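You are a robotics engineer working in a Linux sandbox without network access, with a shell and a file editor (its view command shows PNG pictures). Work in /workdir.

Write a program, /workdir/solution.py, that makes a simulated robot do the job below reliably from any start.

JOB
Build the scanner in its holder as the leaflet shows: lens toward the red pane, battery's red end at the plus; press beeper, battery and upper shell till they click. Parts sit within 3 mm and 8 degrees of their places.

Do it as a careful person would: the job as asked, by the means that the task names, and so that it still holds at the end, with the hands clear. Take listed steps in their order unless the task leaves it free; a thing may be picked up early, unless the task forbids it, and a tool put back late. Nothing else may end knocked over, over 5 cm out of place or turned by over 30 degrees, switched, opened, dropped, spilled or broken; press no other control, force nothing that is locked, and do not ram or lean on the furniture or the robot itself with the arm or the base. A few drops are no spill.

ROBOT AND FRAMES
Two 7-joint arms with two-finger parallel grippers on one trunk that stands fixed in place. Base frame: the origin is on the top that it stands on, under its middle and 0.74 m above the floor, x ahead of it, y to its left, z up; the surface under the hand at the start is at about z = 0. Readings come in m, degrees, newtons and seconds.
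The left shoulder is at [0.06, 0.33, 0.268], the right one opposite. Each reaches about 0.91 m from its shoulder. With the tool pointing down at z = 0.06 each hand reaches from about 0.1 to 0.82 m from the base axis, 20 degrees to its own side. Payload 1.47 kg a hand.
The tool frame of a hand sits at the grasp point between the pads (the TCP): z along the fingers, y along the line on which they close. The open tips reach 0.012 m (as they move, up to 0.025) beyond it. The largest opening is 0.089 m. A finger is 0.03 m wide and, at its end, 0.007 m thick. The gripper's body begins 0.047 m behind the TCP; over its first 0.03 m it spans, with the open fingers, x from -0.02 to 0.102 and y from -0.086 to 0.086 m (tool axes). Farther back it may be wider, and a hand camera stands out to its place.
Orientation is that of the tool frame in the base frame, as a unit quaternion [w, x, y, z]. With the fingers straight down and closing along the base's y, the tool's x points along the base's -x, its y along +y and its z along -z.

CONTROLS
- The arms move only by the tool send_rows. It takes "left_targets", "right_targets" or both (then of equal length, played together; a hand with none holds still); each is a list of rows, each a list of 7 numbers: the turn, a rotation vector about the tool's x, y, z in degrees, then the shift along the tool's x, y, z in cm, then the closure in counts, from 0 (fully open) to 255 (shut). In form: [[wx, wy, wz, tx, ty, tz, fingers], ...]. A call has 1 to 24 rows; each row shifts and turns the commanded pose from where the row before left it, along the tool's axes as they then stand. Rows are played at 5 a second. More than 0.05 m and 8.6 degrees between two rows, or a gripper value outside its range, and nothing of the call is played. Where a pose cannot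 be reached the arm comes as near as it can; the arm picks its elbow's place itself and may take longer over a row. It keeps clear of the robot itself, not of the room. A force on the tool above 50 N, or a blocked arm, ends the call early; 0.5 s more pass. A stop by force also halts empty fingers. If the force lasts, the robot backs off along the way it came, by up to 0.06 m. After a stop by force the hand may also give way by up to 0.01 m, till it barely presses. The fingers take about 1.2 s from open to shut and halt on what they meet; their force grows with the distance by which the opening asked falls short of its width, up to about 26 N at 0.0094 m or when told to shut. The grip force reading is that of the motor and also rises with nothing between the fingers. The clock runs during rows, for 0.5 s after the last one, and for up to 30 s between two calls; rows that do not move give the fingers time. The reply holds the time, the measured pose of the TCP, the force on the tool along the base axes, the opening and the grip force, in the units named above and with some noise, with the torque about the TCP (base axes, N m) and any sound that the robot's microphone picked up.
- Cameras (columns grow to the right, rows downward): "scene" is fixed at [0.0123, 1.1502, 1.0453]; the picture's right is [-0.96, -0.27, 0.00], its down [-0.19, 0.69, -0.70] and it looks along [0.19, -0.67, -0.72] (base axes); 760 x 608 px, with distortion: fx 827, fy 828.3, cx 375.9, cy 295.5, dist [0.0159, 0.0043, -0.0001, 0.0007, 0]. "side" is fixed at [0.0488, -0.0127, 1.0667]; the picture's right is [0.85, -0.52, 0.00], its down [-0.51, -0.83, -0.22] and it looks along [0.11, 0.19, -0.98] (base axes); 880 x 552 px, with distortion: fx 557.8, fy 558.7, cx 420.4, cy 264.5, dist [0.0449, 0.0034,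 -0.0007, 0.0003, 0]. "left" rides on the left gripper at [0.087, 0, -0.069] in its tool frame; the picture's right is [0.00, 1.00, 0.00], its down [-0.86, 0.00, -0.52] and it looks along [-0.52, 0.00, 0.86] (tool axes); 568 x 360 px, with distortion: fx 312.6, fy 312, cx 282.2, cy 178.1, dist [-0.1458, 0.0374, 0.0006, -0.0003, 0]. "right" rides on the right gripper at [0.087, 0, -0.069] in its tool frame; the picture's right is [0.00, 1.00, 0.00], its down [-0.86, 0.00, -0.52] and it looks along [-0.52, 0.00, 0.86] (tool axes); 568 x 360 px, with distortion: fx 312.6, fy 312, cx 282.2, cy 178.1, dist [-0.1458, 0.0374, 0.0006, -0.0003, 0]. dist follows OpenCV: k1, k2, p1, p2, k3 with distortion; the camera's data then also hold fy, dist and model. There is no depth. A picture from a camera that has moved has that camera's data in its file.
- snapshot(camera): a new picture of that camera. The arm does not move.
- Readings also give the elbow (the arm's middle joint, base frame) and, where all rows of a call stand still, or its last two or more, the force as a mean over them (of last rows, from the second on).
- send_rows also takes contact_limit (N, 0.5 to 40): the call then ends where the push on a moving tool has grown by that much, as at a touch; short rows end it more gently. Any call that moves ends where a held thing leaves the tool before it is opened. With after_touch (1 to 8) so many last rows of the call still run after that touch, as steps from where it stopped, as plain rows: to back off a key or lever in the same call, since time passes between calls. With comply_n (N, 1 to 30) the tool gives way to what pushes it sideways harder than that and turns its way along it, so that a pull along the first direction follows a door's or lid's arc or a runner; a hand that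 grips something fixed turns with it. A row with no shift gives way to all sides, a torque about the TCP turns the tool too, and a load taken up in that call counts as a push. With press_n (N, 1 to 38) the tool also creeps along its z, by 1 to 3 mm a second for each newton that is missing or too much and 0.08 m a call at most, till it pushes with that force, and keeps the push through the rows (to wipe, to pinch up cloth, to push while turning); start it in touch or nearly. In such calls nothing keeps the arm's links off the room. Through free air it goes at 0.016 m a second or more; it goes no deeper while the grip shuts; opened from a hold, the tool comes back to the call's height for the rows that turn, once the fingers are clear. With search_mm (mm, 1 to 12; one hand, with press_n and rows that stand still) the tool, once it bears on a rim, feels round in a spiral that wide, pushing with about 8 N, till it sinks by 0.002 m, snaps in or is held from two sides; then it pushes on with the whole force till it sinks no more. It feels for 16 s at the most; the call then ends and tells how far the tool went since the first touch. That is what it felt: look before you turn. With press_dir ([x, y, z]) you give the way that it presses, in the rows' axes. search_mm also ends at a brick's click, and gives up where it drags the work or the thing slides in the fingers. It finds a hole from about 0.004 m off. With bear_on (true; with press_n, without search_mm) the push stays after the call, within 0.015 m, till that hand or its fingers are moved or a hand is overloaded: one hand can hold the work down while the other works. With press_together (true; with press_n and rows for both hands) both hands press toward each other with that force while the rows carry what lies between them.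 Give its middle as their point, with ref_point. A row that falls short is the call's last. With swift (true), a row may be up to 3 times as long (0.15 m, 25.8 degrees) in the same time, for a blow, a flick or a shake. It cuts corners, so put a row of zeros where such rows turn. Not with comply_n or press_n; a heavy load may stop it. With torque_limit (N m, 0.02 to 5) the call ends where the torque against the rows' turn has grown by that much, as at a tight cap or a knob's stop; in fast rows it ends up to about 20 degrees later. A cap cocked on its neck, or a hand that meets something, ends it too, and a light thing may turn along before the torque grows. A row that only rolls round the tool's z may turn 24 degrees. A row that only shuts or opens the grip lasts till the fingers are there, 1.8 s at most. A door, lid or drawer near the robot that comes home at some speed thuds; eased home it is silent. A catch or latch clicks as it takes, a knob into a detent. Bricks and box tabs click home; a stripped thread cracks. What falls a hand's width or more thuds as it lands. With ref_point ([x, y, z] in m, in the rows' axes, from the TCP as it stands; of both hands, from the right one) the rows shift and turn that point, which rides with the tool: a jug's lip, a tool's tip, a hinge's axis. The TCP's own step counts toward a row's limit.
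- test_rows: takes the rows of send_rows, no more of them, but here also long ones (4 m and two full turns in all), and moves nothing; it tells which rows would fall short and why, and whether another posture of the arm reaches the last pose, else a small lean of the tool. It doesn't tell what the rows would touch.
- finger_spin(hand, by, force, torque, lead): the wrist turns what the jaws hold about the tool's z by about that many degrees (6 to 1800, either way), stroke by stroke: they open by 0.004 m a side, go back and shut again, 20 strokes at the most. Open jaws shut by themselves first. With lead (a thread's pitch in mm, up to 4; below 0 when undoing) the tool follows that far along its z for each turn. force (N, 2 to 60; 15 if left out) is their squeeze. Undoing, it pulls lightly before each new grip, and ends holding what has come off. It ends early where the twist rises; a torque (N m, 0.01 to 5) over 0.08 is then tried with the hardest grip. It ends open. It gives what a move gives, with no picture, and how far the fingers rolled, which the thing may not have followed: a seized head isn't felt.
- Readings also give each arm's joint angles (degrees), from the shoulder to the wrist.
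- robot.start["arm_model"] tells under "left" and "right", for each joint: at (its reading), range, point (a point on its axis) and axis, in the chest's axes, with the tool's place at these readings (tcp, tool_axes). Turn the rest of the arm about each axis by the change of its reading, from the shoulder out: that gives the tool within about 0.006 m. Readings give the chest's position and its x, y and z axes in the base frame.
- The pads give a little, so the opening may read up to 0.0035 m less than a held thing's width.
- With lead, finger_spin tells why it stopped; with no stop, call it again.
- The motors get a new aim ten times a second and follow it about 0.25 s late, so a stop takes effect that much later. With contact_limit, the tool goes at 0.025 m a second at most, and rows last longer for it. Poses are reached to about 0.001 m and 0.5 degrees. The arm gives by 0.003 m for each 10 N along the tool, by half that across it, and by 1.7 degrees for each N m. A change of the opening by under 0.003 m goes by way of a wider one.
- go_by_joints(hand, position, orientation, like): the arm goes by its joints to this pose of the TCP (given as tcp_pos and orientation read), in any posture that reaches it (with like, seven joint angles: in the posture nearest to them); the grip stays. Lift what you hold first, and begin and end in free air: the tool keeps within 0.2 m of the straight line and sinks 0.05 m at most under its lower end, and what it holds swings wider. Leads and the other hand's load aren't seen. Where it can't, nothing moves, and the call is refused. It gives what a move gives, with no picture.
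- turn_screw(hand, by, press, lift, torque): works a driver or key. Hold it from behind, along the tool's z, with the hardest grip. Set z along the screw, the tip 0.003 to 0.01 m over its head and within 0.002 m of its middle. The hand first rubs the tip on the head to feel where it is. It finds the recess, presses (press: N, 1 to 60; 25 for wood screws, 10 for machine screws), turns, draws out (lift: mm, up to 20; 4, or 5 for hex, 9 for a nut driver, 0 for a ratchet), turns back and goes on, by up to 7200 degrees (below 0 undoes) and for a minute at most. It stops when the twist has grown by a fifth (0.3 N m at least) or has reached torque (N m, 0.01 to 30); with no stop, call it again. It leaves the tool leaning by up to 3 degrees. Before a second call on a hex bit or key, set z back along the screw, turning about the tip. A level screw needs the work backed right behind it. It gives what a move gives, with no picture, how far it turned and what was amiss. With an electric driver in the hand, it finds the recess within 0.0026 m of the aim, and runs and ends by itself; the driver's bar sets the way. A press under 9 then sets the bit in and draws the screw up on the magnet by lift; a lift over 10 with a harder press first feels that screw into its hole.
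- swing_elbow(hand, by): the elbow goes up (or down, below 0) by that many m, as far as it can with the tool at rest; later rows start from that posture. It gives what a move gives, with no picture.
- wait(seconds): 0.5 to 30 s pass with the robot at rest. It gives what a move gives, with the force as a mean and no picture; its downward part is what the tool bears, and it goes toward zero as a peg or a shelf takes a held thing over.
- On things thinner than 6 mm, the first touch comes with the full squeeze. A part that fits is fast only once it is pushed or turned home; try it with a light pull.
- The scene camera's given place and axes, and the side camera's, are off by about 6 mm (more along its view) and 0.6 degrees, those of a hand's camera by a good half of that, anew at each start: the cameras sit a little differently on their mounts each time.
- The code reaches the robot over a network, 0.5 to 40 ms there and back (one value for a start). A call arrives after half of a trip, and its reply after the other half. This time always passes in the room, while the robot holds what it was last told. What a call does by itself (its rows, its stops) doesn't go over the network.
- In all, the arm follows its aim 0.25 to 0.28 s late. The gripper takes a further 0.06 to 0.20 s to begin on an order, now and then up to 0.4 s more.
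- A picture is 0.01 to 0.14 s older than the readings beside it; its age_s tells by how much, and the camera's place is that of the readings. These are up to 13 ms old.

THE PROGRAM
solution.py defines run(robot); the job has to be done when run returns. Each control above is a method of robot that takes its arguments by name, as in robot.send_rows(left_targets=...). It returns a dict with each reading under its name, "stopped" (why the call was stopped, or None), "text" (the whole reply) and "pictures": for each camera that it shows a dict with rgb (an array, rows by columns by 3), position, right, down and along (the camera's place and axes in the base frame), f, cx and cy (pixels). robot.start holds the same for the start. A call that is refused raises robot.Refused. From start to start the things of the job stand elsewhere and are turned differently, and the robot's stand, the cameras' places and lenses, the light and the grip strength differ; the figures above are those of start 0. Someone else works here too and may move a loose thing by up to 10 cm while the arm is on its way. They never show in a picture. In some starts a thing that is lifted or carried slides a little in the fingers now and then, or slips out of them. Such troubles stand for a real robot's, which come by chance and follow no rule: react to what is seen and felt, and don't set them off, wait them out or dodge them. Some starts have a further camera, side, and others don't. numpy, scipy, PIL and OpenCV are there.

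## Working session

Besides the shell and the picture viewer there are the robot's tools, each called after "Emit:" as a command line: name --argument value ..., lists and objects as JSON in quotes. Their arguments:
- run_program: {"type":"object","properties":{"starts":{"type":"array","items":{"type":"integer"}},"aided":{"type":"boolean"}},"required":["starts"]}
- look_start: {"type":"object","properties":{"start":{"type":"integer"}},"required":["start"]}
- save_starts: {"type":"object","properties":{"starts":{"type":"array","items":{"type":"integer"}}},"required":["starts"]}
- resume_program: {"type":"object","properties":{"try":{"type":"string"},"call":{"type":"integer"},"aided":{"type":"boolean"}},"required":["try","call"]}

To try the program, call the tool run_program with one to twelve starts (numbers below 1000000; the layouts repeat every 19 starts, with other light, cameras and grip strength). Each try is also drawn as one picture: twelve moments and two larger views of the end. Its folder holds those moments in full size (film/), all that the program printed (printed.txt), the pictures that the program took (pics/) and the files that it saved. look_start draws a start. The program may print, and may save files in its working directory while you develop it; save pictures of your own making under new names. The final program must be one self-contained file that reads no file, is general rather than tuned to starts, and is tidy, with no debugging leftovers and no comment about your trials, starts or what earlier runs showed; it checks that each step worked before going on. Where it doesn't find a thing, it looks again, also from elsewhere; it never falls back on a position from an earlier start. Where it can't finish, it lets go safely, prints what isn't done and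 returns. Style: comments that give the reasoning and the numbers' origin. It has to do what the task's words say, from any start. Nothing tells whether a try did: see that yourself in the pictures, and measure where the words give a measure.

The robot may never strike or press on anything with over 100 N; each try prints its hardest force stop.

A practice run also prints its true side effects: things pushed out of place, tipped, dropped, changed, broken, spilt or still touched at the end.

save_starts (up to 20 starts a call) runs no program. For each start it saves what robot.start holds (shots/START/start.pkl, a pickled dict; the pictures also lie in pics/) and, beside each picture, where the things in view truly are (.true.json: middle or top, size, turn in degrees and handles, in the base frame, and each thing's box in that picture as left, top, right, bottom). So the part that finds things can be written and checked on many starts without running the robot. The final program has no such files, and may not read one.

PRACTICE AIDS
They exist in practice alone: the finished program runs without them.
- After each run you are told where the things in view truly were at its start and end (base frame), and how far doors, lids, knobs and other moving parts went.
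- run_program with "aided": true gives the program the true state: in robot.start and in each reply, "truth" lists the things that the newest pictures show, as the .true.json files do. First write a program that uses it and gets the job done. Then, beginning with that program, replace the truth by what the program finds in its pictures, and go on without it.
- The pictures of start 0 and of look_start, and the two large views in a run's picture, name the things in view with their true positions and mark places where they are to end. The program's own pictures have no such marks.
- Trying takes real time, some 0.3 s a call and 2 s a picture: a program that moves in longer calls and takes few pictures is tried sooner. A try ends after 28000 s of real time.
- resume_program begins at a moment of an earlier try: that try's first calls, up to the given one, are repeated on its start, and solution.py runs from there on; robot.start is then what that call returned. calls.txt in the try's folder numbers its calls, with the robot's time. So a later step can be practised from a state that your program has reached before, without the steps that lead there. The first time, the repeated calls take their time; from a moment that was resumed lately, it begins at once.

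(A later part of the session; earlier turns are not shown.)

View /tmp/a.png

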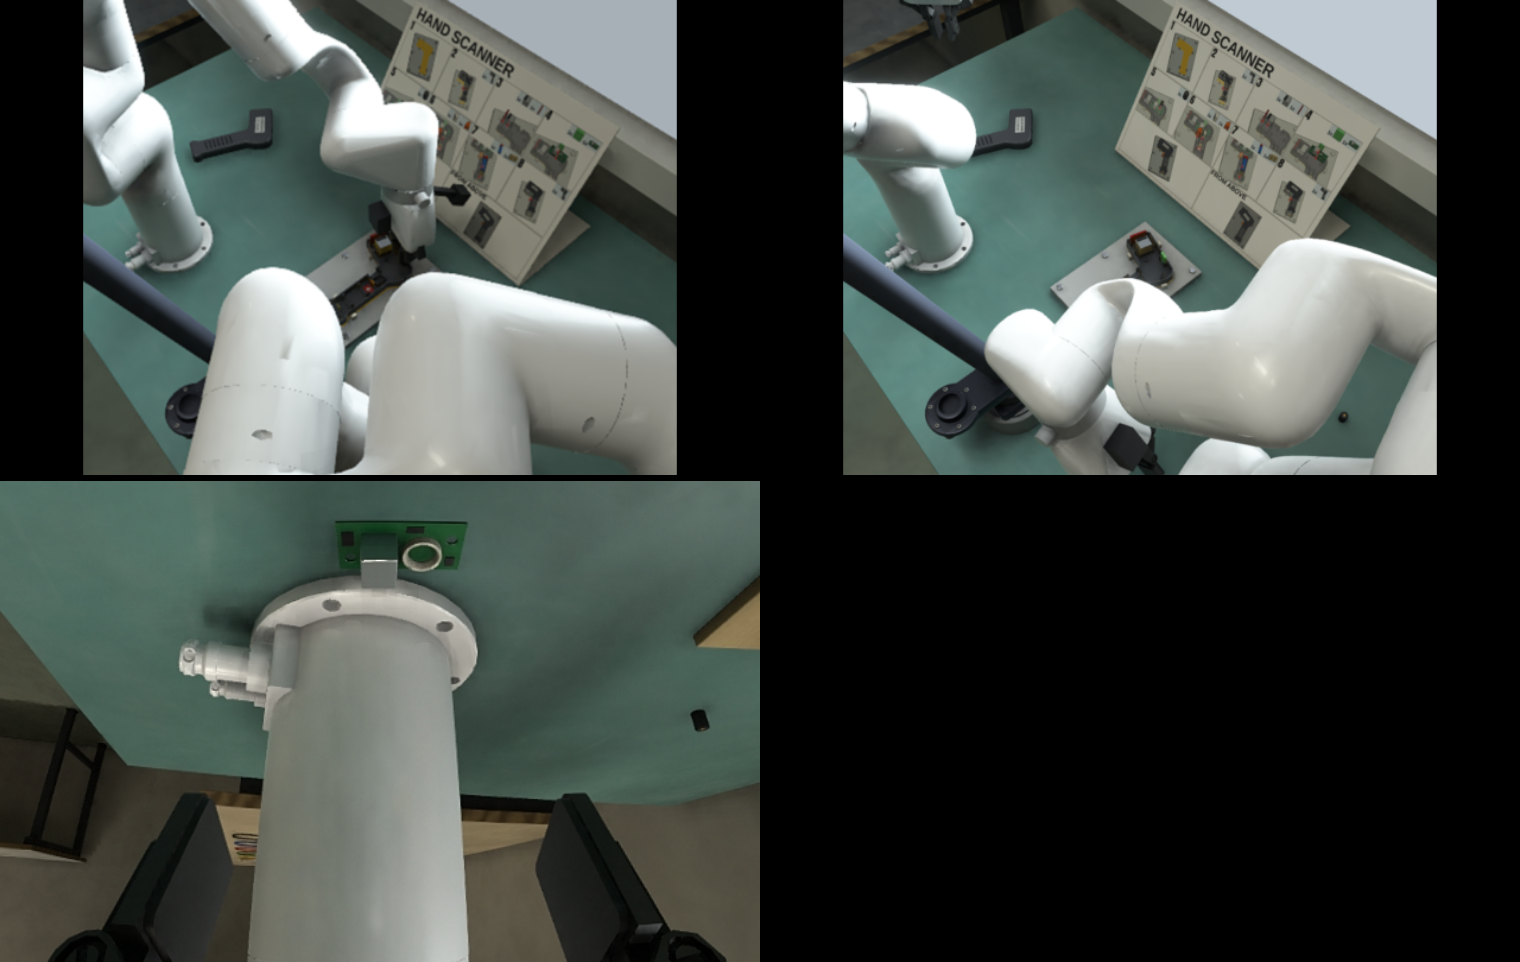

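```bash
cd /workdir; ls; ls src; wc -l src/*; cat src/s0_hdr.py src/s1_geo.py src/s2_things.py
```

```text
dev
gam.py
mont.py
pics
runs
shots
solution.py
src
start0
tr.py
devhooks.py
lib.py
mk.sh
old_s2.txt
s0_hdr.py
s1_geo.py
s2_things.py
s3_vis.py
s4_table.py
s5_kin.py
s6_arm.py
s7_plan.py
s8_job.py
t1.py
t2.py
t3.py
t4.py
t5.py
t6.py
t7.py
    57 src/devhooks.py
    24 src/lib.py
     5 src/mk.sh
    92 src/old_s2.txt
     8 src/s0_hdr.py
   207 src/s1_geo.py
   147 src/s2_things.py
   250 src/s3_vis.py
   129 src/s4_table.py
    75 src/s5_kin.py
   322 src/s6_arm.py
   145 src/s7_plan.py
   314 src/s8_job.py
    18 src/t1.py
    31 src/t2.py
    19 src/t3.py
    12 src/t4.py
    12 src/t5.py
     4 src/t6.py
    28 src/t7.py
  1899 total
"""Build the hand scanner in its holder, in the leaflet's order."""
import copy
from collections import namedtuple

import cv2
import numpy as np
from scipy.spatial.transform import Rotation

MM = 1e-3
UP = np.array([0.0, 0.0, 1.0])


class Failed(Exception):
    """A step did not work out; the text says how."""


# -------------------------------------------------------------------------------------------------
# Geometry. Lengths are in m and angles in degrees, unless a comment or a name says otherwise.

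def unit(v):
    v = np.asarray(v, float)
    return v / np.maximum(np.linalg.norm(v, axis=-1, keepdims=True), 1e-12)


def spin(axis, angle):
    """Rotation matrices about an axis; both arguments may be stacks."""
    vec = np.asarray(axis, float) * np.radians(angle)[..., None]
    return Rotation.from_rotvec(vec.reshape(-1, 3)).as_matrix().reshape(vec.shape[:-1] + (3, 3))


def apply(R, v):
    return np.einsum("...ij,...j->...i", R, v)


def dot(a, b):
    return (a * b).sum(-1)


def wrap(angle):
    return (angle + 180) % 360 - 180


def angle_about(axis, a, b):
    """The turn about an axis that takes a to b."""
    return np.degrees(np.arctan2(dot(axis, np.cross(a, b)), dot(a, b) - dot(a, axis) * dot(b, axis)))


def bearing(v):
    return float(np.degrees(np.arctan2(v[1], v[0])))


def grid(xs, ys):
    return np.stack(np.meshgrid(xs, ys), -1)


class Pose:
    """A rigid placement: rotation R and translation t."""

    def __init__(self, R=np.eye(3), t=(0, 0, 0)):
        self.R, self.t = np.array(R, float), np.array(t, float)

    @staticmethod
    def flat(x, y, z=0.0, yaw=0.0):
        return Pose(spin(UP, yaw), (x, y, z))

    def __mul__(self, other):
        return Pose(self.R @ other.R, self.R @ other.t + self.t)

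    def __call__(self, points):
        return np.asarray(points, float) @ self.R.T + self.t

    def inv(self):
        return Pose(self.R.T, -self.R.T @ self.t)

    def shifted(self, by):
        return Pose(self.R, self.t + by)

    def raised(self, by):
        return self.shifted(UP * by)

    @property
    def yaw(self):
        return bearing((self.R[0, 0] + self.R[1, 1], self.R[1, 0] - self.R[0, 1]))

    @property
    def tilt(self):
        return float(np.degrees(np.arccos(np.clip(self.R[2, 2], -1, 1))))

    def gap(self, other):
        """Distance and angle to another pose."""
        return (float(np.linalg.norm(self.t - other.t)),
                float(np.degrees(Rotation.from_matrix(self.R.T @ other.R).magnitude())))


def at(x, y, z=0.0, yaw=0.0):
    """A placement given in mm and degrees."""
    return Pose.flat(x * MM, y * MM, z * MM, yaw)


def about_x(angle):
    return Pose(spin([1, 0, 0], angle))


def about_y(angle):
    return Pose(spin([0, 1, 0], angle))


def rect(x0, x1, y0, y1):
    return np.array([(x0, y0), (x1, y0), (x1, y1), (x0, y1)], float)


def circle(x, y, radius, sides=24):
    a = np.arange(sides) * 2 * np.pi / sides
    return np.c_[x + radius * np.cos(a), y + radius * np.sin(a)]


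def inside(points, polygon):
    """Which of the 2D points lie inside the polygon."""
    a, b = polygon, np.roll(polygon, -1, 0)
    x, y = points[:, None, 0], points[:, None, 1]
    slope = (b[:, 0] - a[:, 0]) / np.where(a[:, 1] == b[:, 1], 1, b[:, 1] - a[:, 1])
    return (((a[:, 1] > y) != (b[:, 1] > y)) & (x < a[:, 0] + (y - a[:, 1]) * slope)).sum(1) % 2 == 1


class Prism:
    """An outline (mm) drawn out from z0 to z1; with z0 == z1 it is a flat mark.

    edges says which of its edges show in pictures: t(op), b(ottom), u(pright).
    Without a colour it may look like anything.
    """

    def __init__(self, outline, z0, z1, colour=None, edges="tbu", place=Pose()):
        v = np.array(outline, float) * MM
        if np.sum(v[:, 0] * np.roll(v[:, 1], -1) - v[:, 1] * np.roll(v[:, 0], -1)) < 0:
            v = v[::-1]
        self.v, self.e, self.z0, self.z1 = v, np.roll(v, -1, 0) - v, z0 * MM, z1 * MM
        self.colour, self.edges, self.place = colour, edges, place
        self.corners = place(np.vstack([np.c_[v, np.full(len(v), z)] for z in (self.z0, self.z1)]))

    def edge_list(self):
        """(from, to, one face's normal, the other's, whether it shows only as a silhouette)."""
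        n = unit(np.c_[self.e[:, 1], -self.e[:, 0], np.zeros(len(self.v))])
        flat = self.z0 == self.z1
        for i, (a, e) in enumerate(zip(self.v, self.e)):
            if "t" in self.edges:
                yield np.r_[a, self.z1], np.r_[a + e, self.z1], UP, UP if flat else n[i], False
            if "b" in self.edges and not flat:
                yield np.r_[a, self.z0], np.r_[a + e, self.z0], -UP, n[i], False
            if "u" in self.edges and not flat:
                yield np.r_[a, self.z0], np.r_[a, self.z1], n[i - 1], n[i], n[i - 1] @ n[i] > 0.6

    def hit(self, eye, rays):
        """At which multiple of its length each ray from the eye meets the prism; inf if it misses."""
        p, d = self.place.inv()(eye), rays @ self.place.R
        d[d == 0] = 1e-15
        box = (np.array([[*self.v.min(0), self.z0], [*self.v.max(0), self.z1]])[:, None] - p) / d
        near = np.flatnonzero(box.min(0).max(1) <= box.max(0).min(1) + 1e-9)
        d, w = d[near], self.v - p[:2]
        det = d[:, None, 0] * self.e[:, 1] - d[:, None, 1] * self.e[:, 0] + 1e-18
        t = (w[:, 0] * self.e[:, 1] - w[:, 1] * self.e[:, 0]) / det
        s = (w[:, 0] * d[:, None, 1] - w[:, 1] * d[:, None, 0]) / det
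        z = p[2] + t * d[:, None, 2]
        side = np.where((t > 0) & (s >= 0) & (s <= 1) & (z >= self.z0) & (z <= self.z1), t, np.inf).min(1)
        cap = (np.clip(p[2], self.z0, self.z1) - p[2]) / d[:, 2]
        depth = np.full(len(rays), np.inf)
        depth[near] = np.where((cap > 0) & inside(p[:2] + cap[:, None] * d[:, :2], self.v), cap, side)
        return depth


class Shape:
    """A thing made of prisms, with points sampled along its edges every so many mm."""

    def __init__(self, prisms, spacing=1.2):
        self.prisms = prisms
        self.solids = [p for p in prisms if p.z1 > p.z0]
        self.corners = np.vstack([p.corners for p in prisms])
        self.colours = sorted({p.colour for p in prisms if p.colour})
        rows = []
        for prism in prisms:
            R = prism.place.R
            for a, b, n1, n2, smooth in prism.edge_list():
                count = max(1, round(np.linalg.norm(b - a) / (spacing * MM)))
                for s in (np.arange(count) + 0.5) / count:
                    rows.append(np.r_[prism.place(a + s * (b - a)), R @ unit(b - a), R @ n1, R @ n2, smooth])
        rows = np.array(rows).reshape(-1, 13)
        self.points, self.along, self.n1, self.n2 = (rows[:, i:i + 3] for i in (0, 3, 6, 9))
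        self.smooth = rows[:, 12] > 0

    def placed(self, pose):
        return [Prism(p.v / MM, p.z0 / MM, p.z1 / MM, p.colour, p.edges, pose * p.place) for p in self.prisms]

    def hides(self, points, eye):
        hidden = np.zeros(len(points), bool)
        for solid in self.solids:
            hidden[~hidden] = solid.hit(eye, points[~hidden] - eye) < 1
        return hidden

    def paint(self, eye, rays):
        """For each ray: whether it meets the shape, and the colour of what it meets first."""
        depth = np.array([prism.hit(eye, rays) for prism in self.prisms])
        met = np.isfinite(depth.min(0))
        return met, np.where(met, np.array([str(p.colour) for p in self.prisms])[depth.argmin(0)], "")

    def visible(self, pose, view, others=()):
        """Indices of the edge points that the view shows, with others (shape, pose) in the way."""
        eye = pose.inv()(view.pose.t)
        f1, f2 = dot(eye - self.points, self.n1) > 0, dot(eye - self.points, self.n2) > 0
        keep = np.flatnonzero(np.where(self.smooth, f1 != f2, f1 | f2))
        keep = keep[view.shows(pose(self.points[keep]))]
        lifted = self.points[keep] + 0.05 * MM * (self.n1[keep] + self.n2[keep])
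        hidden = self.hides(lifted, eye)
        for shape, place in others:
            back = place.inv()
            hidden |= shape.hides(back(pose(lifted)), back(view.pose.t))
        return keep[~hidden]


# -------------------------------------------------------------------------------------------------
# The things. Sizes are in mm, measured in the hand cameras' pictures. Each thing's frame lies under
# the middle of its bounding box; the holder shares the frame of the shell that it takes.

class Part(Shape):
    """A part of the scanner.

    seat: its place in the lower shell's frame. grip: where the middle between the fingertips goes,
    with the fingers closing along its y. width: what they meet there (mm). period: the turn that
    leaves the part looking the same. in_rack: where the rack keeps it. press: where to press it
    (mm) if it has to click.
    """

    def __init__(self, name, prisms, seat, grip, width, period=360, in_rack=None, press=()):
        super().__init__(prisms)
        self.name, self.seat, self.grip, self.width = name, seat, grip, width * MM
        self.period, self.in_rack, self.press = period, in_rack, np.array(press) * MM

    def twins(self, pose):
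        """All poses in which the part looks as it does in this one."""
        return [pose * at(0, 0, 0, turn) for turn in range(0, 360, self.period)]


def block(x0, x1, y0, y1, z0, z1, colour, edges="tbu", place=Pose()):
    return Prism(rect(x0, x1, y0, y1), z0, z1, colour, edges, place)


def mark(outline, z, colour, place=Pose(), edges="t"):
    return Prism(outline, z, z, colour, edges, place)


def pocket(x0, x1, y0, y1, z0, z1, place=Pose()):
    """The four thin walls of a pocket in the shell; only their crests show."""
    walls = [(x0, x0 + 1, y0, y1), (x1 - 1, x1, y0, y1), (x0, x1, y0, y0 + 1), (x0, x1, y1 - 1, y1)]
    return [block(*wall, z0, z1, "shell", "t", place) for wall in walls]


OUTLINE = [(-38.3, 87.5), (-42.5, 85.1), (-52.2, 48.4), (-49.1, 43.2), (-7.7, 32.8), (2.0, 26.2), (2.0, -68.4),
           (-2.8, -75.8), (-2.8, -83.3), (1.2, -87.4), (39.2, -87.4), (43.2, -83.1), (43.2, -75.6), (38.0, -68.1),
           (38.0, 16.8), (47.2, 31.0), (51.8, 47.8), (50.8, 58.3), (42.3, 66.9)]
BEVELLED = [(-37.6, 85.6), (-41.1, 83.9), (-50.4, 48.6), (-48.0, 44.6), (-7.1, 34.3), (3.6, 27.0), (3.6, -68.8),
            (-1.2, -76.2), (-1.2, -82.6), (1.9, -85.9), (38.4, -85.9), (41.6, -82.5), (41.6, -76.0),
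            (36.4, -68.5), (36.4, 17.3), (45.7, 31.6), (50.2, 48.0), (49.3, 57.6), (41.5, 65.4)]
LOWER_WALLS = [
    [(-50.3, 54.7), (-52, 48.3), (-48.9, 43.2), (-7.5, 32.7), (2.1, 26.3), (2.1, 21.2), (4.3, 21.2), (4.3, 27.5),
     (-6.7, 34.9), (-47.1, 45.1), (-49.4, 48.9), (-48, 54.1)],
    [(2.2, 4), (2.1, -68.3), (-2.8, -75.9), (-2.8, -83.3), (1.3, -87.5), (10.5, -87.5), (10.5, -85), (2, -85),
     (-0.5, -82.4), (-0.5, -76.6), (4.4, -69), (4.5, 4)],
    [(29.7, -87.4), (39.2, -87.4), (43.1, -83.2), (43.1, -75.8), (37.9, -68.2), (37.9, 16.7), (47.3, 31.3),
     (51.8, 47.6), (50.8, 58.2), (42.6, 66.5), (24, 71.2), (23.4, 69), (41.3, 64.5), (48.6, 57.2), (49.5, 47.4),
     (45.3, 32.4), (35.6, 17.2), (35.6, -69), (40.6, -76.4), (40.6, -82.1), (38.1, -84.9), (29.7, -84.9)],
    [(15.4, 74.2), (-37.6, 87.6), (-42.2, 84.9), (-43.8, 78.8), (-41.5, 78.2), (-40.2, 83.4), (-37.4, 85),
     (14.8, 71.8)]]
HEAD = at(0, 0, 0, -15)  # the scanner's head is bent against its handle
PLATE_TOP, RACK_TOP = 12.0, 8.0  # of the holder and the rack
FLOOR, RIM = 4.8, 16.6  # of the lower shell

LOWER = Part(
    "lower shell",
    [Prism(OUTLINE, 2.3, FLOOR, "shell", "b"), Prism(BEVELLED, 0, 2.3, "shell", ""),
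     mark(rect(12, 28, -16.5, -5.5), FLOOR + 0.1, "plus")]
    + pocket(-52.1, -25.4, 38.4, 66.1, FLOOR, 12.8, HEAD) + pocket(12.7, 27.4, 2.7, 22.4, FLOOR, 11.7)
    + [Prism(wall, FLOOR, RIM, "shell", "t") for wall in LOWER_WALLS]
    # The battery's two contacts, then the five tongues that guide the upper shell.
    + [block(15, 25, y - 0.6, y + 0.6, FLOOR, 20.5, None, "t") for y in (-3.2, -71.5)]
    + [block(-40.5, -31.5, y - 1, y + 1, FLOOR, 22, "shell", "", HEAD) for y in (34, 70)]
    + [block(31.5, 33.5, 44.5, 54, FLOOR, 22, "shell", "", HEAD)]
    + [block(x - 1, x + 1, -66, -57, FLOOR, 22, "shell", "") for x in (6.5, 33.5)],
    seat=Pose(), grip=at(20, -25, 5, 90), width=36)

# The seated parts stand 9 to 11 mm over the shell's rim, so the fingertips take their top 8 mm.
# Grips are set off sideways where the 30 mm wide fingers would land on a neighbour, and the three
# plates are held by their ends because no finger fits in beside their faces.
# The engine's lens sits in its black front, which looks along -x and so toward the pane.
ENGINE = Part(
    "scan engine",
    [block(-10.3, 10.3, -10.75, 10.75, 0, 22, "metal"), mark(rect(-10.3, -3.7, -9.5, 9.5), 22.1, "black"),
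     mark(rect(-9.5, 9.5, -9.5, 9.5), 0.1, "black", at(-10.3, 0, 11) * about_y(-90), "")],
    seat=HEAD * at(-38.78, 52.27, FLOOR), grip=at(0, 0, 14, 90), width=20.6)
PANE = Part(
    "red pane", [block(-14.9, 14.9, -1.9, 1.9, 0, 23, "ruby")],
    seat=HEAD * at(-57.5, 52.27, FLOOR, 90), grip=at(0, 4, 15, 90), width=30, period=180,
    in_rack=at(-24.6, -45, RACK_TOP))
LENS = Part(
    "lamp lens", [block(-6.9, 6.9, -1.9, 1.9, 0, 23, "lime")],
    seat=HEAD * at(0.15, 70.1, FLOOR), grip=at(0, 0, 15, 90), width=14, period=180, in_rack=at(-24.6, 0, RACK_TOP))
BOARD = Part(
    "circuit board",
    [block(-25.6, 25.6, -12.6, 12.6, 0, 1.6, "green", "t")]
    + [mark(circle(x, y, 2.4), 1.7, None) for x, y in ((-20.7, -6.0), (20.45, 3.9))]
    + [mark(rect(*chip), 2.4, None)
       for chip in ((-23.6, -18.5, 1.4, 8.7), (18.9, 23.1, -9.7, -4.4), (1.8, 9, 7.8, 11.1))]
    + [Prism(circle(9, -2, 8), 1.6, 6, None, "t"), mark(circle(9, -2, 6.3), 6.1, "green"),
       block(-15.5, -1.8, -7.7, 7.7, 1.6, 17, "metal", "tu")],
    seat=HEAD * at(3.78, 52.3, 8.8), grip=at(-8.65, -3, 10, 90), width=13.7)
BEEPER = Part(
    "beeper", [Prism(circle(0, 0, 5.45), 0, 16, "black"), mark(circle(0, 0, 1.75, 12), 16.1, None)],
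    seat=BOARD.seat * at(9, -2, 1.6), grip=at(7, -0.4, 10.5, -3), width=11, period=30, press=[(7, 0, 16)])
SWITCH = Part(
    "trigger switch", [block(-4.5, 4.5, -7, 7, 0, 21, "white")],
    seat=at(20, 12.56, FLOOR), grip=at(0, 3, 14, 90), width=9, period=180)
TRIGGER = Part(
    "trigger",
    [Prism([(8.4, -10.8), (8.4, 10.8), (4.5, 10.8), (4.5, 7.3), (-4.4, 7.3), (-5.6, 1.1), (-8.7, -6.1), (-8.3, -7.3),
            (4.5, -7.3), (4.5, -10.8)], 0, 22, "orange")],
    seat=at(0.45, 12.56, FLOOR), grip=at(-2, 0, 14), width=21.6)
# The battery's red end and the shell's plus both lie toward +y.
BATTERY = Part(
    "battery",
    [Prism(circle(0, 0, 9), y0, y1, colour, place=at(0, 0, 9) * about_x(-90))
     for y0, y1, colour in ((-32.5, 20, "blue"), (20, 32.5, "red"))],
    seat=at(20.04, -37.2, 7.6), grip=at(0, 0, 6, 90), width=18, in_rack=at(30.7, 0, RACK_TOP), press=[(0, 0, 18)])
CONTACT = Part(
    "contact plate",
    [block(-11.9, 11.9, -1.9, 1.9, 0, 23, "steel")] + [block(x, x + 5, -2, 2, 1, 23.1, "gold", "") for x in (-8, 3)],
    seat=at(20.08, -82.2, FLOOR), grip=at(0, -4, 15, 90), width=24, period=180, in_rack=at(-24.6, 45, RACK_TOP))
UPPER = Part(
    "upper shell",
    [Prism(OUTLINE, 0, 15.5, "shell", "tb"), Prism(BEVELLED, 15.5, 17, "shell", ""),
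     mark(rect(-22, 22, -9, 9), 17.1, "label", at(0.4, 54.2, 0, -15))]
    + [mark(rect(9.2, 31.3, -10.9 - 8 * k, -7.9 - 8 * k), 17.1, "shell") for k in range(7)],
    seat=at(0, 0, 16.7), grip=at(20, -13, 5, 90), width=36,
    press=[(18, 15, 17), (-25, 60, 17), (28, 48, 17), (20, -62, 17)])

# In the leaflet's order.
PARTS = [LOWER, ENGINE, PANE, LENS, BOARD, BEEPER, SWITCH, TRIGGER, BATTERY, CONTACT, UPPER]

HOLDER = Shape(
    [block(-71.6, 71.5, -102.8, 106.2, 0, PLATE_TOP, "steel", ""), mark(OUTLINE, PLATE_TOP + 0.01, "yellow")]
    + [Prism(circle(x, y, 5, 8), PLATE_TOP, PLATE_TOP + 11, None, "")
       for x, y in ((-47, 85), (-13.5, 87), (-28, 34.5), (54, 37.5), (-2.5, -61), (44, -61), (6.5, -91), (34.7, -91))])
RACK = Shape(
    [block(-55, 55, -70, 70, 0, RACK_TOP, "wood", "t")]
    + [block(x, x + 4, -28, 28, RACK_TOP, 13, "wood", "t") for x in (16.9, 40.6)]
    + [block(-24.6 + side * half - 3, -24.6 + side * half + 3, y - 4.5, y + 4.5, RACK_TOP, 16, "wood", "")
       for y, half in ((-45, 14.9), (0, 6.9), (45, 11.9)) for side in (1, -1)])
# The empty rack looks nearly the same from both ends; with its parts it does not.
FULL_RACK = Shape(RACK.prisms + [prism for part in (BATTERY, PANE, LENS) for prism in part.placed(part.in_rack)])

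# The leaflet is a leaning sheet on a flat foot; its frame lies under the middle of its lower edge.
# Only its lowest strip counts for colour, since the rest is full of print.
LEAFLET_WIDTH, LEAFLET_HEIGHT, LEAFLET_SLOPE = 420.0, 265.0, 60.0
LEAFLET = Shape([mark(rect(-210, 210, 0, 306), -0.1, None, about_x(LEAFLET_SLOPE)),
                 mark(rect(-210, 210, 0, 70), 0, "paper", about_x(LEAFLET_SLOPE), ""),
                 mark(rect(-210, 210, 0, 193), 0, None, edges="")], spacing=5)
```

```bash
cd /workdir; cat src/s3_vis.py src/s4_table.py
```

```text
# -------------------------------------------------------------------------------------------------
# Seeing

# Each colour's log(R/G), log(B/G) and log brightness less the mat's, then their spreads. Taking
# them against the mat in the same picture cancels the camera's cast and exposure. The glossy
# board has a second entry for when it glares.
COLOURS = {
    "yellow": (0.43, -0.95, 0.25, 0.12, 0.3, 0.5), "orange": (0.78, -0.6, -0.15, 0.17, 0.3, 0.6),
    "white": (0.23, 0.0, 0.3, 0.09, 0.06, 0.5), "label": (0.26, 0.03, 0.45, 0.08, 0.06, 0.3),
    "steel": (0.25, 0.02, 0.35, 0.09, 0.07, 0.45), "paper": (0.26, -0.02, 0.4, 0.06, 0.05, 0.4),
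    "wood": (0.37, -0.23, 0.0, 0.08, 0.09, 0.45), "blue": (-0.25, 0.5, -0.05, 0.25, 0.15, 0.5),
    "red": (1.1, 0.0, -0.35, 0.4, 0.2, 0.5), "plus": (0.8, 0.02, -0.15, 0.22, 0.12, 0.5),
    "ruby": (1.0, -0.2, -0.75, 0.25, 0.2, 0.5), "lime": (-0.05, -0.48, -0.3, 0.18, 0.17, 0.6),
    "green": [(-0.2, -0.29, -0.5, 0.22, 0.11, 0.45), (0.1, -0.13, -0.05, 0.08, 0.05, 0.35)],
    "shell": (0.23, 0.08, -0.7, 0.09, 0.06, 0.45), "black": (0.12, 0.02, -1.35, 0.18, 0.13, 0.5),
    "metal": (0.18, 0.03, 0.0, 0.13, 0.07, 0.8), "gold": (0.42, -0.62, 0.0, 0.12, 0.2, 0.7)}
MAT_CHROMA = (-0.30, -0.06)  # the teal mat under a neutral camera


class Mount:
    """The correction of a hand camera's given place and axes, in the camera's own frame."""

    def __init__(self):
        self.fix = Pose()


class View:
    """One picture, with its camera's geometry; free marks the pixels that the robot does not cover."""

    def __init__(self, picture, mount):
        self.rgb, self.mount = np.asarray(picture["rgb"]), mount
        axes = np.array([picture["right"], picture["down"], picture["along"]], float).T
        self.given = Pose(Rotation.from_matrix(axes).as_matrix(), picture["position"])
        self.focal = np.array([picture["f"], picture.get("fy", picture["f"])], float)
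        self.centre = np.array([picture["cx"], picture["cy"]], float)
        self.dist = np.array(picture.get("dist", np.zeros(5)), float)
        self.free = np.ones(self.rgb.shape[:2], bool)
        self.image = cv2.GaussianBlur(self.rgb.astype(np.float32), (0, 0), 0.6)
        self.hand = self.hues = self.matness = None

    @property
    def pose(self):
        return self.given * self.mount.fix

    def from_hand(self):
        """The same picture with the tool frame in place of the base frame."""
        view = copy.copy(self)
        view.given = self.hand.inv() * self.given
        return view

    def project(self, points):
        q = self.pose.inv()(points)
        depth = np.maximum(q[..., 2], 1e-3)
        x, y = np.clip(q[..., 0] / depth, -2, 2), np.clip(q[..., 1] / depth, -2, 2)
        k1, k2, p1, p2, k3 = self.dist
        r = x * x + y * y
        g = 1 + r * (k1 + r * (k2 + r * k3))
        return self.centre + self.focal * np.stack([x * g + 2 * p1 * x * y + p2 * (r + 2 * x * x),
                                                    y * g + p1 * (r + 2 * y * y) + 2 * p2 * x * y], -1)

    def pixel_size(self, point):
        return np.linalg.norm(point - self.pose.t) / self.focal[0]

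    def shows(self, points, border=4):
        u, v = np.moveaxis(np.round(self.project(points)).astype(int), -1, 0)
        h, w = self.free.shape
        ok = (u >= border) & (u < w - border) & (v >= border) & (v < h - border)
        return ok & self.free[np.clip(v, 0, h - 1), np.clip(u, 0, w - 1)]

    def cover(self, corners):
        """Mask out what a convex body hides."""
        hull = cv2.convexHull(np.round(self.project(corners)).astype(np.int32))
        hidden = np.zeros(self.free.shape, np.uint8)
        cv2.polylines(cv2.fillConvexPoly(hidden, hull, 1), [hull], True, 1, 4)
        self.free &= hidden == 0

    def cover_ball(self, middle, radius):
        toward = np.subtract(middle, self.pose.t)
        distance = np.linalg.norm(toward)
        if toward @ self.pose.R[:, 2] > 0.3 * distance and distance > 1.2 * radius:
            across = unit(np.cross(toward, self.pose.R[:, 0]))
            rim = apply(spin(unit(toward), np.arange(0.0, 360, 20)), across)
            self.cover(middle + rim * radius / np.sqrt(1 - (radius / distance) ** 2))

    def measure_mat(self):
        """Express all pixels against the mat, and rate how much each is like the mat around it."""
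        r, g, b = np.moveaxis(np.log(self.image + 6), -1, 0)
        hues = np.dstack([r - g, b - g, np.log(self.image.mean(2) + 6)])
        mat = np.r_[MAT_CHROMA, 4.6]
        for width in (0.15, 0.1, 0.07):
            weight = np.exp(-0.5 * (((hues - mat) / (width, width, 1)) ** 2).sum(2)) * self.free + 1e-9
            mat = np.average(hues.reshape(-1, 3), 0, weight.ravel())
        self.hues = (hues - mat).astype(np.float32)
        # Sheen and shade change the mat slowly across the picture.
        weight = weight.astype(np.float32)[..., None]
        local = cv2.blur(self.hues * weight, (61, 61)) / (cv2.blur(weight, (61, 61))[..., None] + 0.02)
        self.matness = np.exp(-0.5 * (((self.hues - local) / np.float32((0.08, 0.06, 0.45))) ** 2).sum(2))

    def likeness(self, colours, points):
        """For each colour, from 0 to 1, how much a grid of points looks like it rather than the mat."""
        if self.hues is None:
            self.measure_mat()
        where, seen = self.project(points).astype(np.float32), self.shows(points, 1)
        hues, matness = (cv2.remap(a, where, None, cv2.INTER_LINEAR) for a in (self.hues, self.matness))
        maps = {}
        for name in colours:
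            like = sum(np.exp(-0.5 * (((hues - c[:3]) / c[3:]) ** 2).sum(2)) for c in np.atleast_2d(COLOURS[name]))
            maps[name] = np.where(seen, like / (like + matness + 0.03), UNSEEN).astype(np.float32)
        return maps

    def edge_lines(self, points, along):
        """Where edge points fall in the picture, and the unit normals of their edges there."""
        uv = self.project(points)
        tangent = unit(self.project(points + 0.2 * MM * along) - uv)
        return uv, np.c_[-tangent[:, 1], tangent[:, 0]]

    def find_edges(self, uv, normal, reach):
        """Along each normal, the offset (px) of the best colour step within reach, and its contrast."""
        steps = np.arange(-np.ceil(reach) - 1.5, np.ceil(reach) + 1.6, 0.5)
        profile = 0
        for side in (-1, 0, 1):
            where = (uv + side * normal[:, ::-1] * (1, -1))[:, None] + steps[:, None] * normal[:, None]
            profile = profile + cv2.remap(self.image, where.astype(np.float32), None, cv2.INTER_CUBIC,
                                          borderMode=cv2.BORDER_REPLICATE) / 3
        slope = np.linalg.norm(profile[:, 2:] - profile[:, :-2], axis=2)
        left, mid, right = slope[:, :-2], slope[:, 1:-1], slope[:, 2:]
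        offsets = steps[2:-2]
        merit = np.where((mid >= left) & (mid > right), mid * np.exp(-(offsets / reach) ** 2), 0)
        rows, best = np.arange(len(uv)), merit.argmax(1)
        a, b, c = left[rows, best], mid[rows, best], right[rows, best]
        offset = offsets[best] + 0.25 * np.clip((a - c) / np.minimum(a - 2 * b + c, -1e-6), -1, 1)
        # Steps count against the local brightness, since the dark shells have faint edges.
        contrast = b / (profile[rows, best + 2].mean(1) + 25) * (merit[rows, best] > 0)
        return offset, contrast


UNSEEN = 0.3  # the likeness of a hidden pixel: it speaks neither for a thing nor much against it
FULL_CONTRAST = 0.12
# How far a pose may be off before a fit: mm along, then degrees about the base's axes.
FLAT = (20, 20, 1e-3, 1e-3, 1e-3, 20)
LEVEL = (20, 20, 1.5, 1e-3, 1e-3, 20)


def refine(shape, pose, views, loose=FLAT, reaches=(4, 2.5, 1.5, 1.5), others=(), calibrate=False):
    """Fit a shape's edges to the views; returns the pose and the share of its edges that fit.

    Each round looks so many pixels far for edges. With calibrate the camera's mount is fitted too.
    """
    start, mount = pose, views[0].mount
    prior = np.r_[np.array(loose[:3]) * MM, np.radians(loose[3:])]
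    prior = np.r_[prior, np.r_[5 * MM, 5 * MM, 8 * MM, np.radians([0.6] * 3)] if calibrate else [1e-9] * 6]
    share = 0.0
    for reach in reaches:
        found = []
        for view in views:
            keep = shape.visible(pose, view, others)
            if len(keep):
                uv, normal = view.edge_lines(pose(shape.points[keep]), shape.along[keep] @ pose.R.T)
                offset, contrast = view.find_edges(uv, normal, reach)
                found.append((view, shape.points[keep], uv + offset[:, None] * normal, normal,
                              np.clip(contrast / FULL_CONTRAST, 0, 1)))
        if not found:
            return pose, 0.0
        for _ in range(3):
            J, miss, weight = [], [], []
            for view, local, target, normal, strength in found:
                P, cam = pose(local), view.pose
                uv = view.project(P)
                g = np.stack([dot(view.project(P + 1e-5 * e) - uv, normal) / 1e-5 for e in np.eye(3)], 1)
                J.append(np.c_[g, np.cross(P - pose.t, g), -g @ cam.R, -np.cross(P - cam.t, g) @ cam.R])
                miss.append(dot(target - uv, normal))
                weight.append(strength ** 2)
            J, miss, weight = np.vstack(J), np.concatenate(miss), np.concatenate(weight)
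            share = float(np.mean(np.sqrt(weight) * np.exp(-(miss / 1.2) ** 2)))
            weight = weight / (1 + (miss / (0.35 * reach)) ** 2)
            off = np.r_[pose.t - start.t, Rotation.from_matrix(pose.R @ start.R.T).as_rotvec(),
                        mount.fix.t, Rotation.from_matrix(mount.fix.R).as_rotvec()]
            off[6:] *= calibrate
            A = J * prior
            step = prior * np.linalg.solve(A.T @ (A * weight[:, None]) + np.eye(12),
                                           A.T @ (weight * miss) - off / prior)
            pose = Pose(Rotation.from_rotvec(step[3:6]).as_matrix() @ pose.R, pose.t + step[:3])
            if calibrate:
                mount.fix = mount.fix * Pose(Rotation.from_rotvec(step[9:]).as_matrix(), step[6:9])
    return pose, share


class Finder:
    """Finds one shape, lying one way up, by its colours and then by its edges."""

    def __init__(self, shape, rest=Pose(), turns=(0, 360)):
        self.shape, self.turns = shape, turns
        coloured = rest(np.vstack([p.corners for p in shape.prisms if p.colour]))
        low, high = coloured.min(0), coloured.max(0)
        self.rest = rest.shifted(-np.r_[(low + high)[:2] / 2, low[2]])
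        self.size, self.height = np.linalg.norm((high - low)[:2]), high[2] - low[2]
        self.breadth = np.sqrt(np.sort(high - low)[1:].prod())
        self.pitch = max(self.size / 40, 0.8 * MM)

    def spots(self, view, region):
        """Places where a patch of the shape's size has its colours and the surroundings have not, and how clearly."""
        pitch = max(self.breadth / 8, 2 * MM)
        xy = grid(np.arange(*region[:2], pitch), np.arange(*region[2:], pitch))
        points = np.dstack([xy, np.full(xy.shape[:2], self.height / 2)])
        like = np.max(list(view.likeness(self.shape.colours, points).values()), 0)
        inner, outer = (cv2.GaussianBlur(like, (0, 0), k * self.breadth / pitch) for k in (0.3, 0.8))
        peak = np.where(inner > UNSEEN + 0.02, inner - outer, 0)
        found = (peak >= cv2.dilate(peak, np.ones((7, 7)))) & (peak > 0.08)
        return points[found], peak[found]

    def match(self, view, spot, level, yaws, slack, pitch):
        """The best (score, spot, yaw) within slack of a spot. The score is the likeness of the shape's
        patches to their colours, less that of a halo round the shape."""
        half, play = int((0.55 * self.size + 0.6 * self.height) / pitch) + 4, int(slack / pitch) + 1
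        steps = np.arange(-half - play, half + play + 1) * pitch
        points = np.dstack([spot + grid(steps, steps), np.full((len(steps),) * 2, level + self.height / 2)])
        maps = view.likeness(self.shape.colours, points)
        anything = np.max(list(maps.values()), 0)
        rays, best = points[play:-play, play:-play].reshape(-1, 3) - view.pose.t, (-np.inf, spot, 0.0)
        for yaw in yaws:
            pose = Pose.flat(*spot, level, yaw) * self.rest
            met, colour = self.shape.paint(pose.inv()(view.pose.t), rays @ pose.R)
            met, colour = met.reshape(2 * half + 1, -1), colour.reshape(2 * half + 1, -1)
            halo = np.float32((cv2.dilate(np.uint8(met), np.ones((7, 7))) > 0) & ~met)
            score = -cv2.matchTemplate(anything, halo, cv2.TM_CCORR) / (halo.sum() + 1e-6)
            patches = {name: np.float32(colour == name) for name in maps}
            # Weighing by the root of the area lets small marks tell one end of a thing from the other.
            total = sum(np.sqrt(patch.sum()) for patch in patches.values())
            for name, patch in patches.items():
                score += cv2.matchTemplate(maps[name], patch, cv2.TM_CCORR) / (np.sqrt(patch.sum()) * total + 1e-6)
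            _, top, _, cell = cv2.minMaxLoc(score)
            if top > best[0]:
                best = top, spot + (np.array(cell) - play) * pitch, yaw
        return best

    def examine(self, view, spot, level, others):
        """(colour score, edge share, pose) of the shape near a spot, standing on that level."""
        yaws = np.arange(*self.turns, 15.0)
        score, spot, yaw = self.match(view, spot, level, yaws, 0.35 * self.size + 0.004, 1.6 * self.pitch)
        for step in (6.0, 2.0) if score > 0.05 else ():
            yaws = yaw + np.array([-step, 0, step])
            score, spot, yaw = self.match(view, spot, level, yaws, 3 * self.pitch, self.pitch)
        pose = Pose.flat(*spot, level, yaw) * self.rest
        if score < 0.1:
            return score, 0.0, pose
        reach = np.clip(1.5 * self.pitch / view.pixel_size(pose.t), 2.5, 10)
        pose, share = refine(self.shape, pose, [view], FLAT, (reach, max(reach / 2, 2), 1.5), others)
        return score, share, pose


TABLE = (-0.05, 0.66, -0.56, 0.74)  # x and y range in which things are looked for
WALL = 0.72  # x of the wall behind the table
# A sighting's merit is its colour score plus its share of fitting edges. The right thing gets 1.1
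# to 1.8, a wrong one mostly less than 1.
SURE, LIKELY = 1.5, 0.9


class Relief:
    """The heights of things over the table in cells of 1 mm, widened by a margin (mm)."""

    CORNER = np.array([-0.3, -0.9])

    def __init__(self, things, margin):
        heights = np.zeros((1900, 1200), np.float32)
        solids = [pose(solid.corners) for shape, pose in things for solid in shape.solids]
        for corners in sorted(solids, key=lambda c: c[:, 2].max()):
            cells, half = self.cells(corners), len(corners) // 2
            upright = abs(cells[half:] - cells[:half]).max() <= 1
            cv2.fillPoly(heights, [cells[half:] if upright else cv2.convexHull(cells)], corners[:, 2].max())
        self.heights = cv2.dilate(heights, cv2.getStructuringElement(cv2.MORPH_ELLIPSE, (2 * margin + 1,) * 2))

    def cells(self, points):
        return np.clip(np.round((points[..., :2] - self.CORNER) / MM), 0, (1199, 1899)).astype(np.int32)

    def room(self, points):
        """How far each point is, sideways, from the nearest thing."""
        cells = self.cells(points)
        return cv2.distanceTransform(np.uint8(self.heights == 0), cv2.DIST_L2, 5)[cells[..., 1], cells[..., 0]] * MM

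    def gap(self, points):
        """How far the lowest of these points is above what lies under it."""
        cells = self.cells(points)
        return (points[..., 2] - self.heights[cells[..., 1], cells[..., 0]]).min()


class Table:
    """Where things are, as far as the pictures have shown."""

    def __init__(self):
        self.places = {}

    def others(self, but=None, near=None):
        return [(shape, pose) for shape, pose in self.places.items() if shape is not but
                and (near is None or np.linalg.norm(pose(shape.corners) - near, axis=1).min() < 0.1)]

    def floor(self, spot):
        """The height of what a loose thing at this spot stands on."""
        for shape, top in ((HOLDER, PLATE_TOP), (RACK, RACK_TOP)):
            if shape in self.places and inside(self.places[shape].inv()([(*spot[:2], 0)]), shape.prisms[0].v)[0]:
                return top * MM
        return 0.0

    def distance(self, points):
        """How far points are from the leaflet and from the wall behind the table."""
        if LEAFLET not in self.places:
            # Until it is found, it may stand anywhere in the far half of the table.
            gap = np.maximum(0.38 - points[..., 0], points[..., 2] - LEAFLET_HEIGHT * MM)
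        else:
            x, y, z = np.moveaxis(self.places[LEAFLET].inv()(points), -1, 0)
            slope = np.radians(LEAFLET_SLOPE)
            across = np.maximum(z * np.cos(slope) - y * np.sin(slope), z - LEAFLET_HEIGHT * MM)
            beside = abs(x) - LEAFLET_WIDTH * MM / 2
            gap = np.where((across > 0) & (beside > 0), np.hypot(across, beside), np.maximum(across, beside))
        return np.minimum(gap, WALL - points[..., 0])

    def explains(self, view, points, but):
        """Which of the points show a known thing in this view, give or take 4 mm."""
        rays = (points[:, None] + np.c_[circle(0, 0, 4 * MM, 4), np.zeros(4)]).reshape(-1, 3) - view.pose.t
        met = np.zeros(len(rays), bool)
        for shape, pose in self.others():
            if shape not in but and len(rays):
                met |= shape.paint(pose.inv()(view.pose.t), rays @ pose.R)[0]
        return met.reshape(-1, 4).any(1)

    def sight(self, finders, views, on=()):
        """The best (merit, pose) of a thing in the views, apart from where known things are.

        on: known things on which it may lie.
        """
        shape, leads = finders[0].shape, []
        for view in views:
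            for finder in finders:
                points, peaks = finder.spots(view, TABLE)
                new = ~self.explains(view, points, (shape, *on))
                leads += [(peak, finder, view, point[:2]) for point, peak in zip(points[new], peaks[new])]
        best = 0.0, None
        for _, finder, view, spot in sorted(leads, key=lambda lead: -lead[0])[:25 * len(finders)]:
            score, share, pose = finder.examine(view, spot, self.floor(spot) if on else 0.0, ())
            middle = pose(shape.corners.mean(0))[None]
            on_table = inside(pose.t[None], rect(*TABLE))[0]
            if score + share > best[0] and on_table and not self.explains(view, middle, (shape, *on))[0]:
                best = max(best, (score + self.agreement(shape, pose, views), pose), key=lambda found: found[0])
            if best[0] > SURE:
                break
        return best

    def sight_leaflet(self, views):
        """Like sight. No one picture need show both its ends, so it is slid along till all agree."""
        merit, pose = self.sight([Finder(LEAFLET, turns=(-135, -44))], views)  # it faces the robot
        if pose is not None:
            pose = max((pose * at(x, 0) for x in range(-120, 121, 10)), key=lambda p: self.agreement(LEAFLET, p, views))
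            pose = refine(LEAFLET, pose, views, FLAT, (12, 8, 5))[0]
        return merit, pose

    def agreement(self, shape, pose, views):
        """The share of a thing's edges that fit, over all views that should show it. A look-alike at
        another depth fails in the other views, and so does a thing of which little shows at all."""
        others, count, fitting = self.others(shape, pose.t), 0, 0.0
        for view in views:
            shown = len(shape.visible(pose, view, others))
            seen, share = refine(shape, pose, [view], FLAT, (6, 4, 2, 1.5), others)
            count, fitting = count + shown, fitting + shown * share * (seen.gap(pose)[0] < 0.02)
        return fitting / max(count, 0.25 * len(shape.points))

    def track(self, shape, expected, view):
        """(edge share, pose) of a thing seen from close by, at or near its expected pose.

        Edges alone keep hold of things that mirror or are partly out of view; the colours catch a
        thing that is shifted or faces another way.
        """
        finder, others = Finder(shape, Pose(expected.R)), self.others(shape, expected.t)
        pose, share = refine(shape, expected, [view], FLAT, (6, 4, 2.5, 1.5), others)
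        *spot, level = pose.t - spin(UP, (pose * finder.rest.inv()).yaw) @ finder.rest.t
        score = finder.match(view, np.array(spot), level, [(pose * finder.rest.inv()).yaw], 0, finder.pitch)[0]
        score2, share2, pose2 = finder.examine(view, np.array(spot), level, others)
        note(f"      track {score:.2f}/{share:.2f} {sp(pose)} | {score2:.2f}/{share2:.2f} {sp(pose2)}")
        return (share2, pose2) if score2 + share2 > score + share + 0.03 and share2 > share - 0.1 else (share, pose)
```

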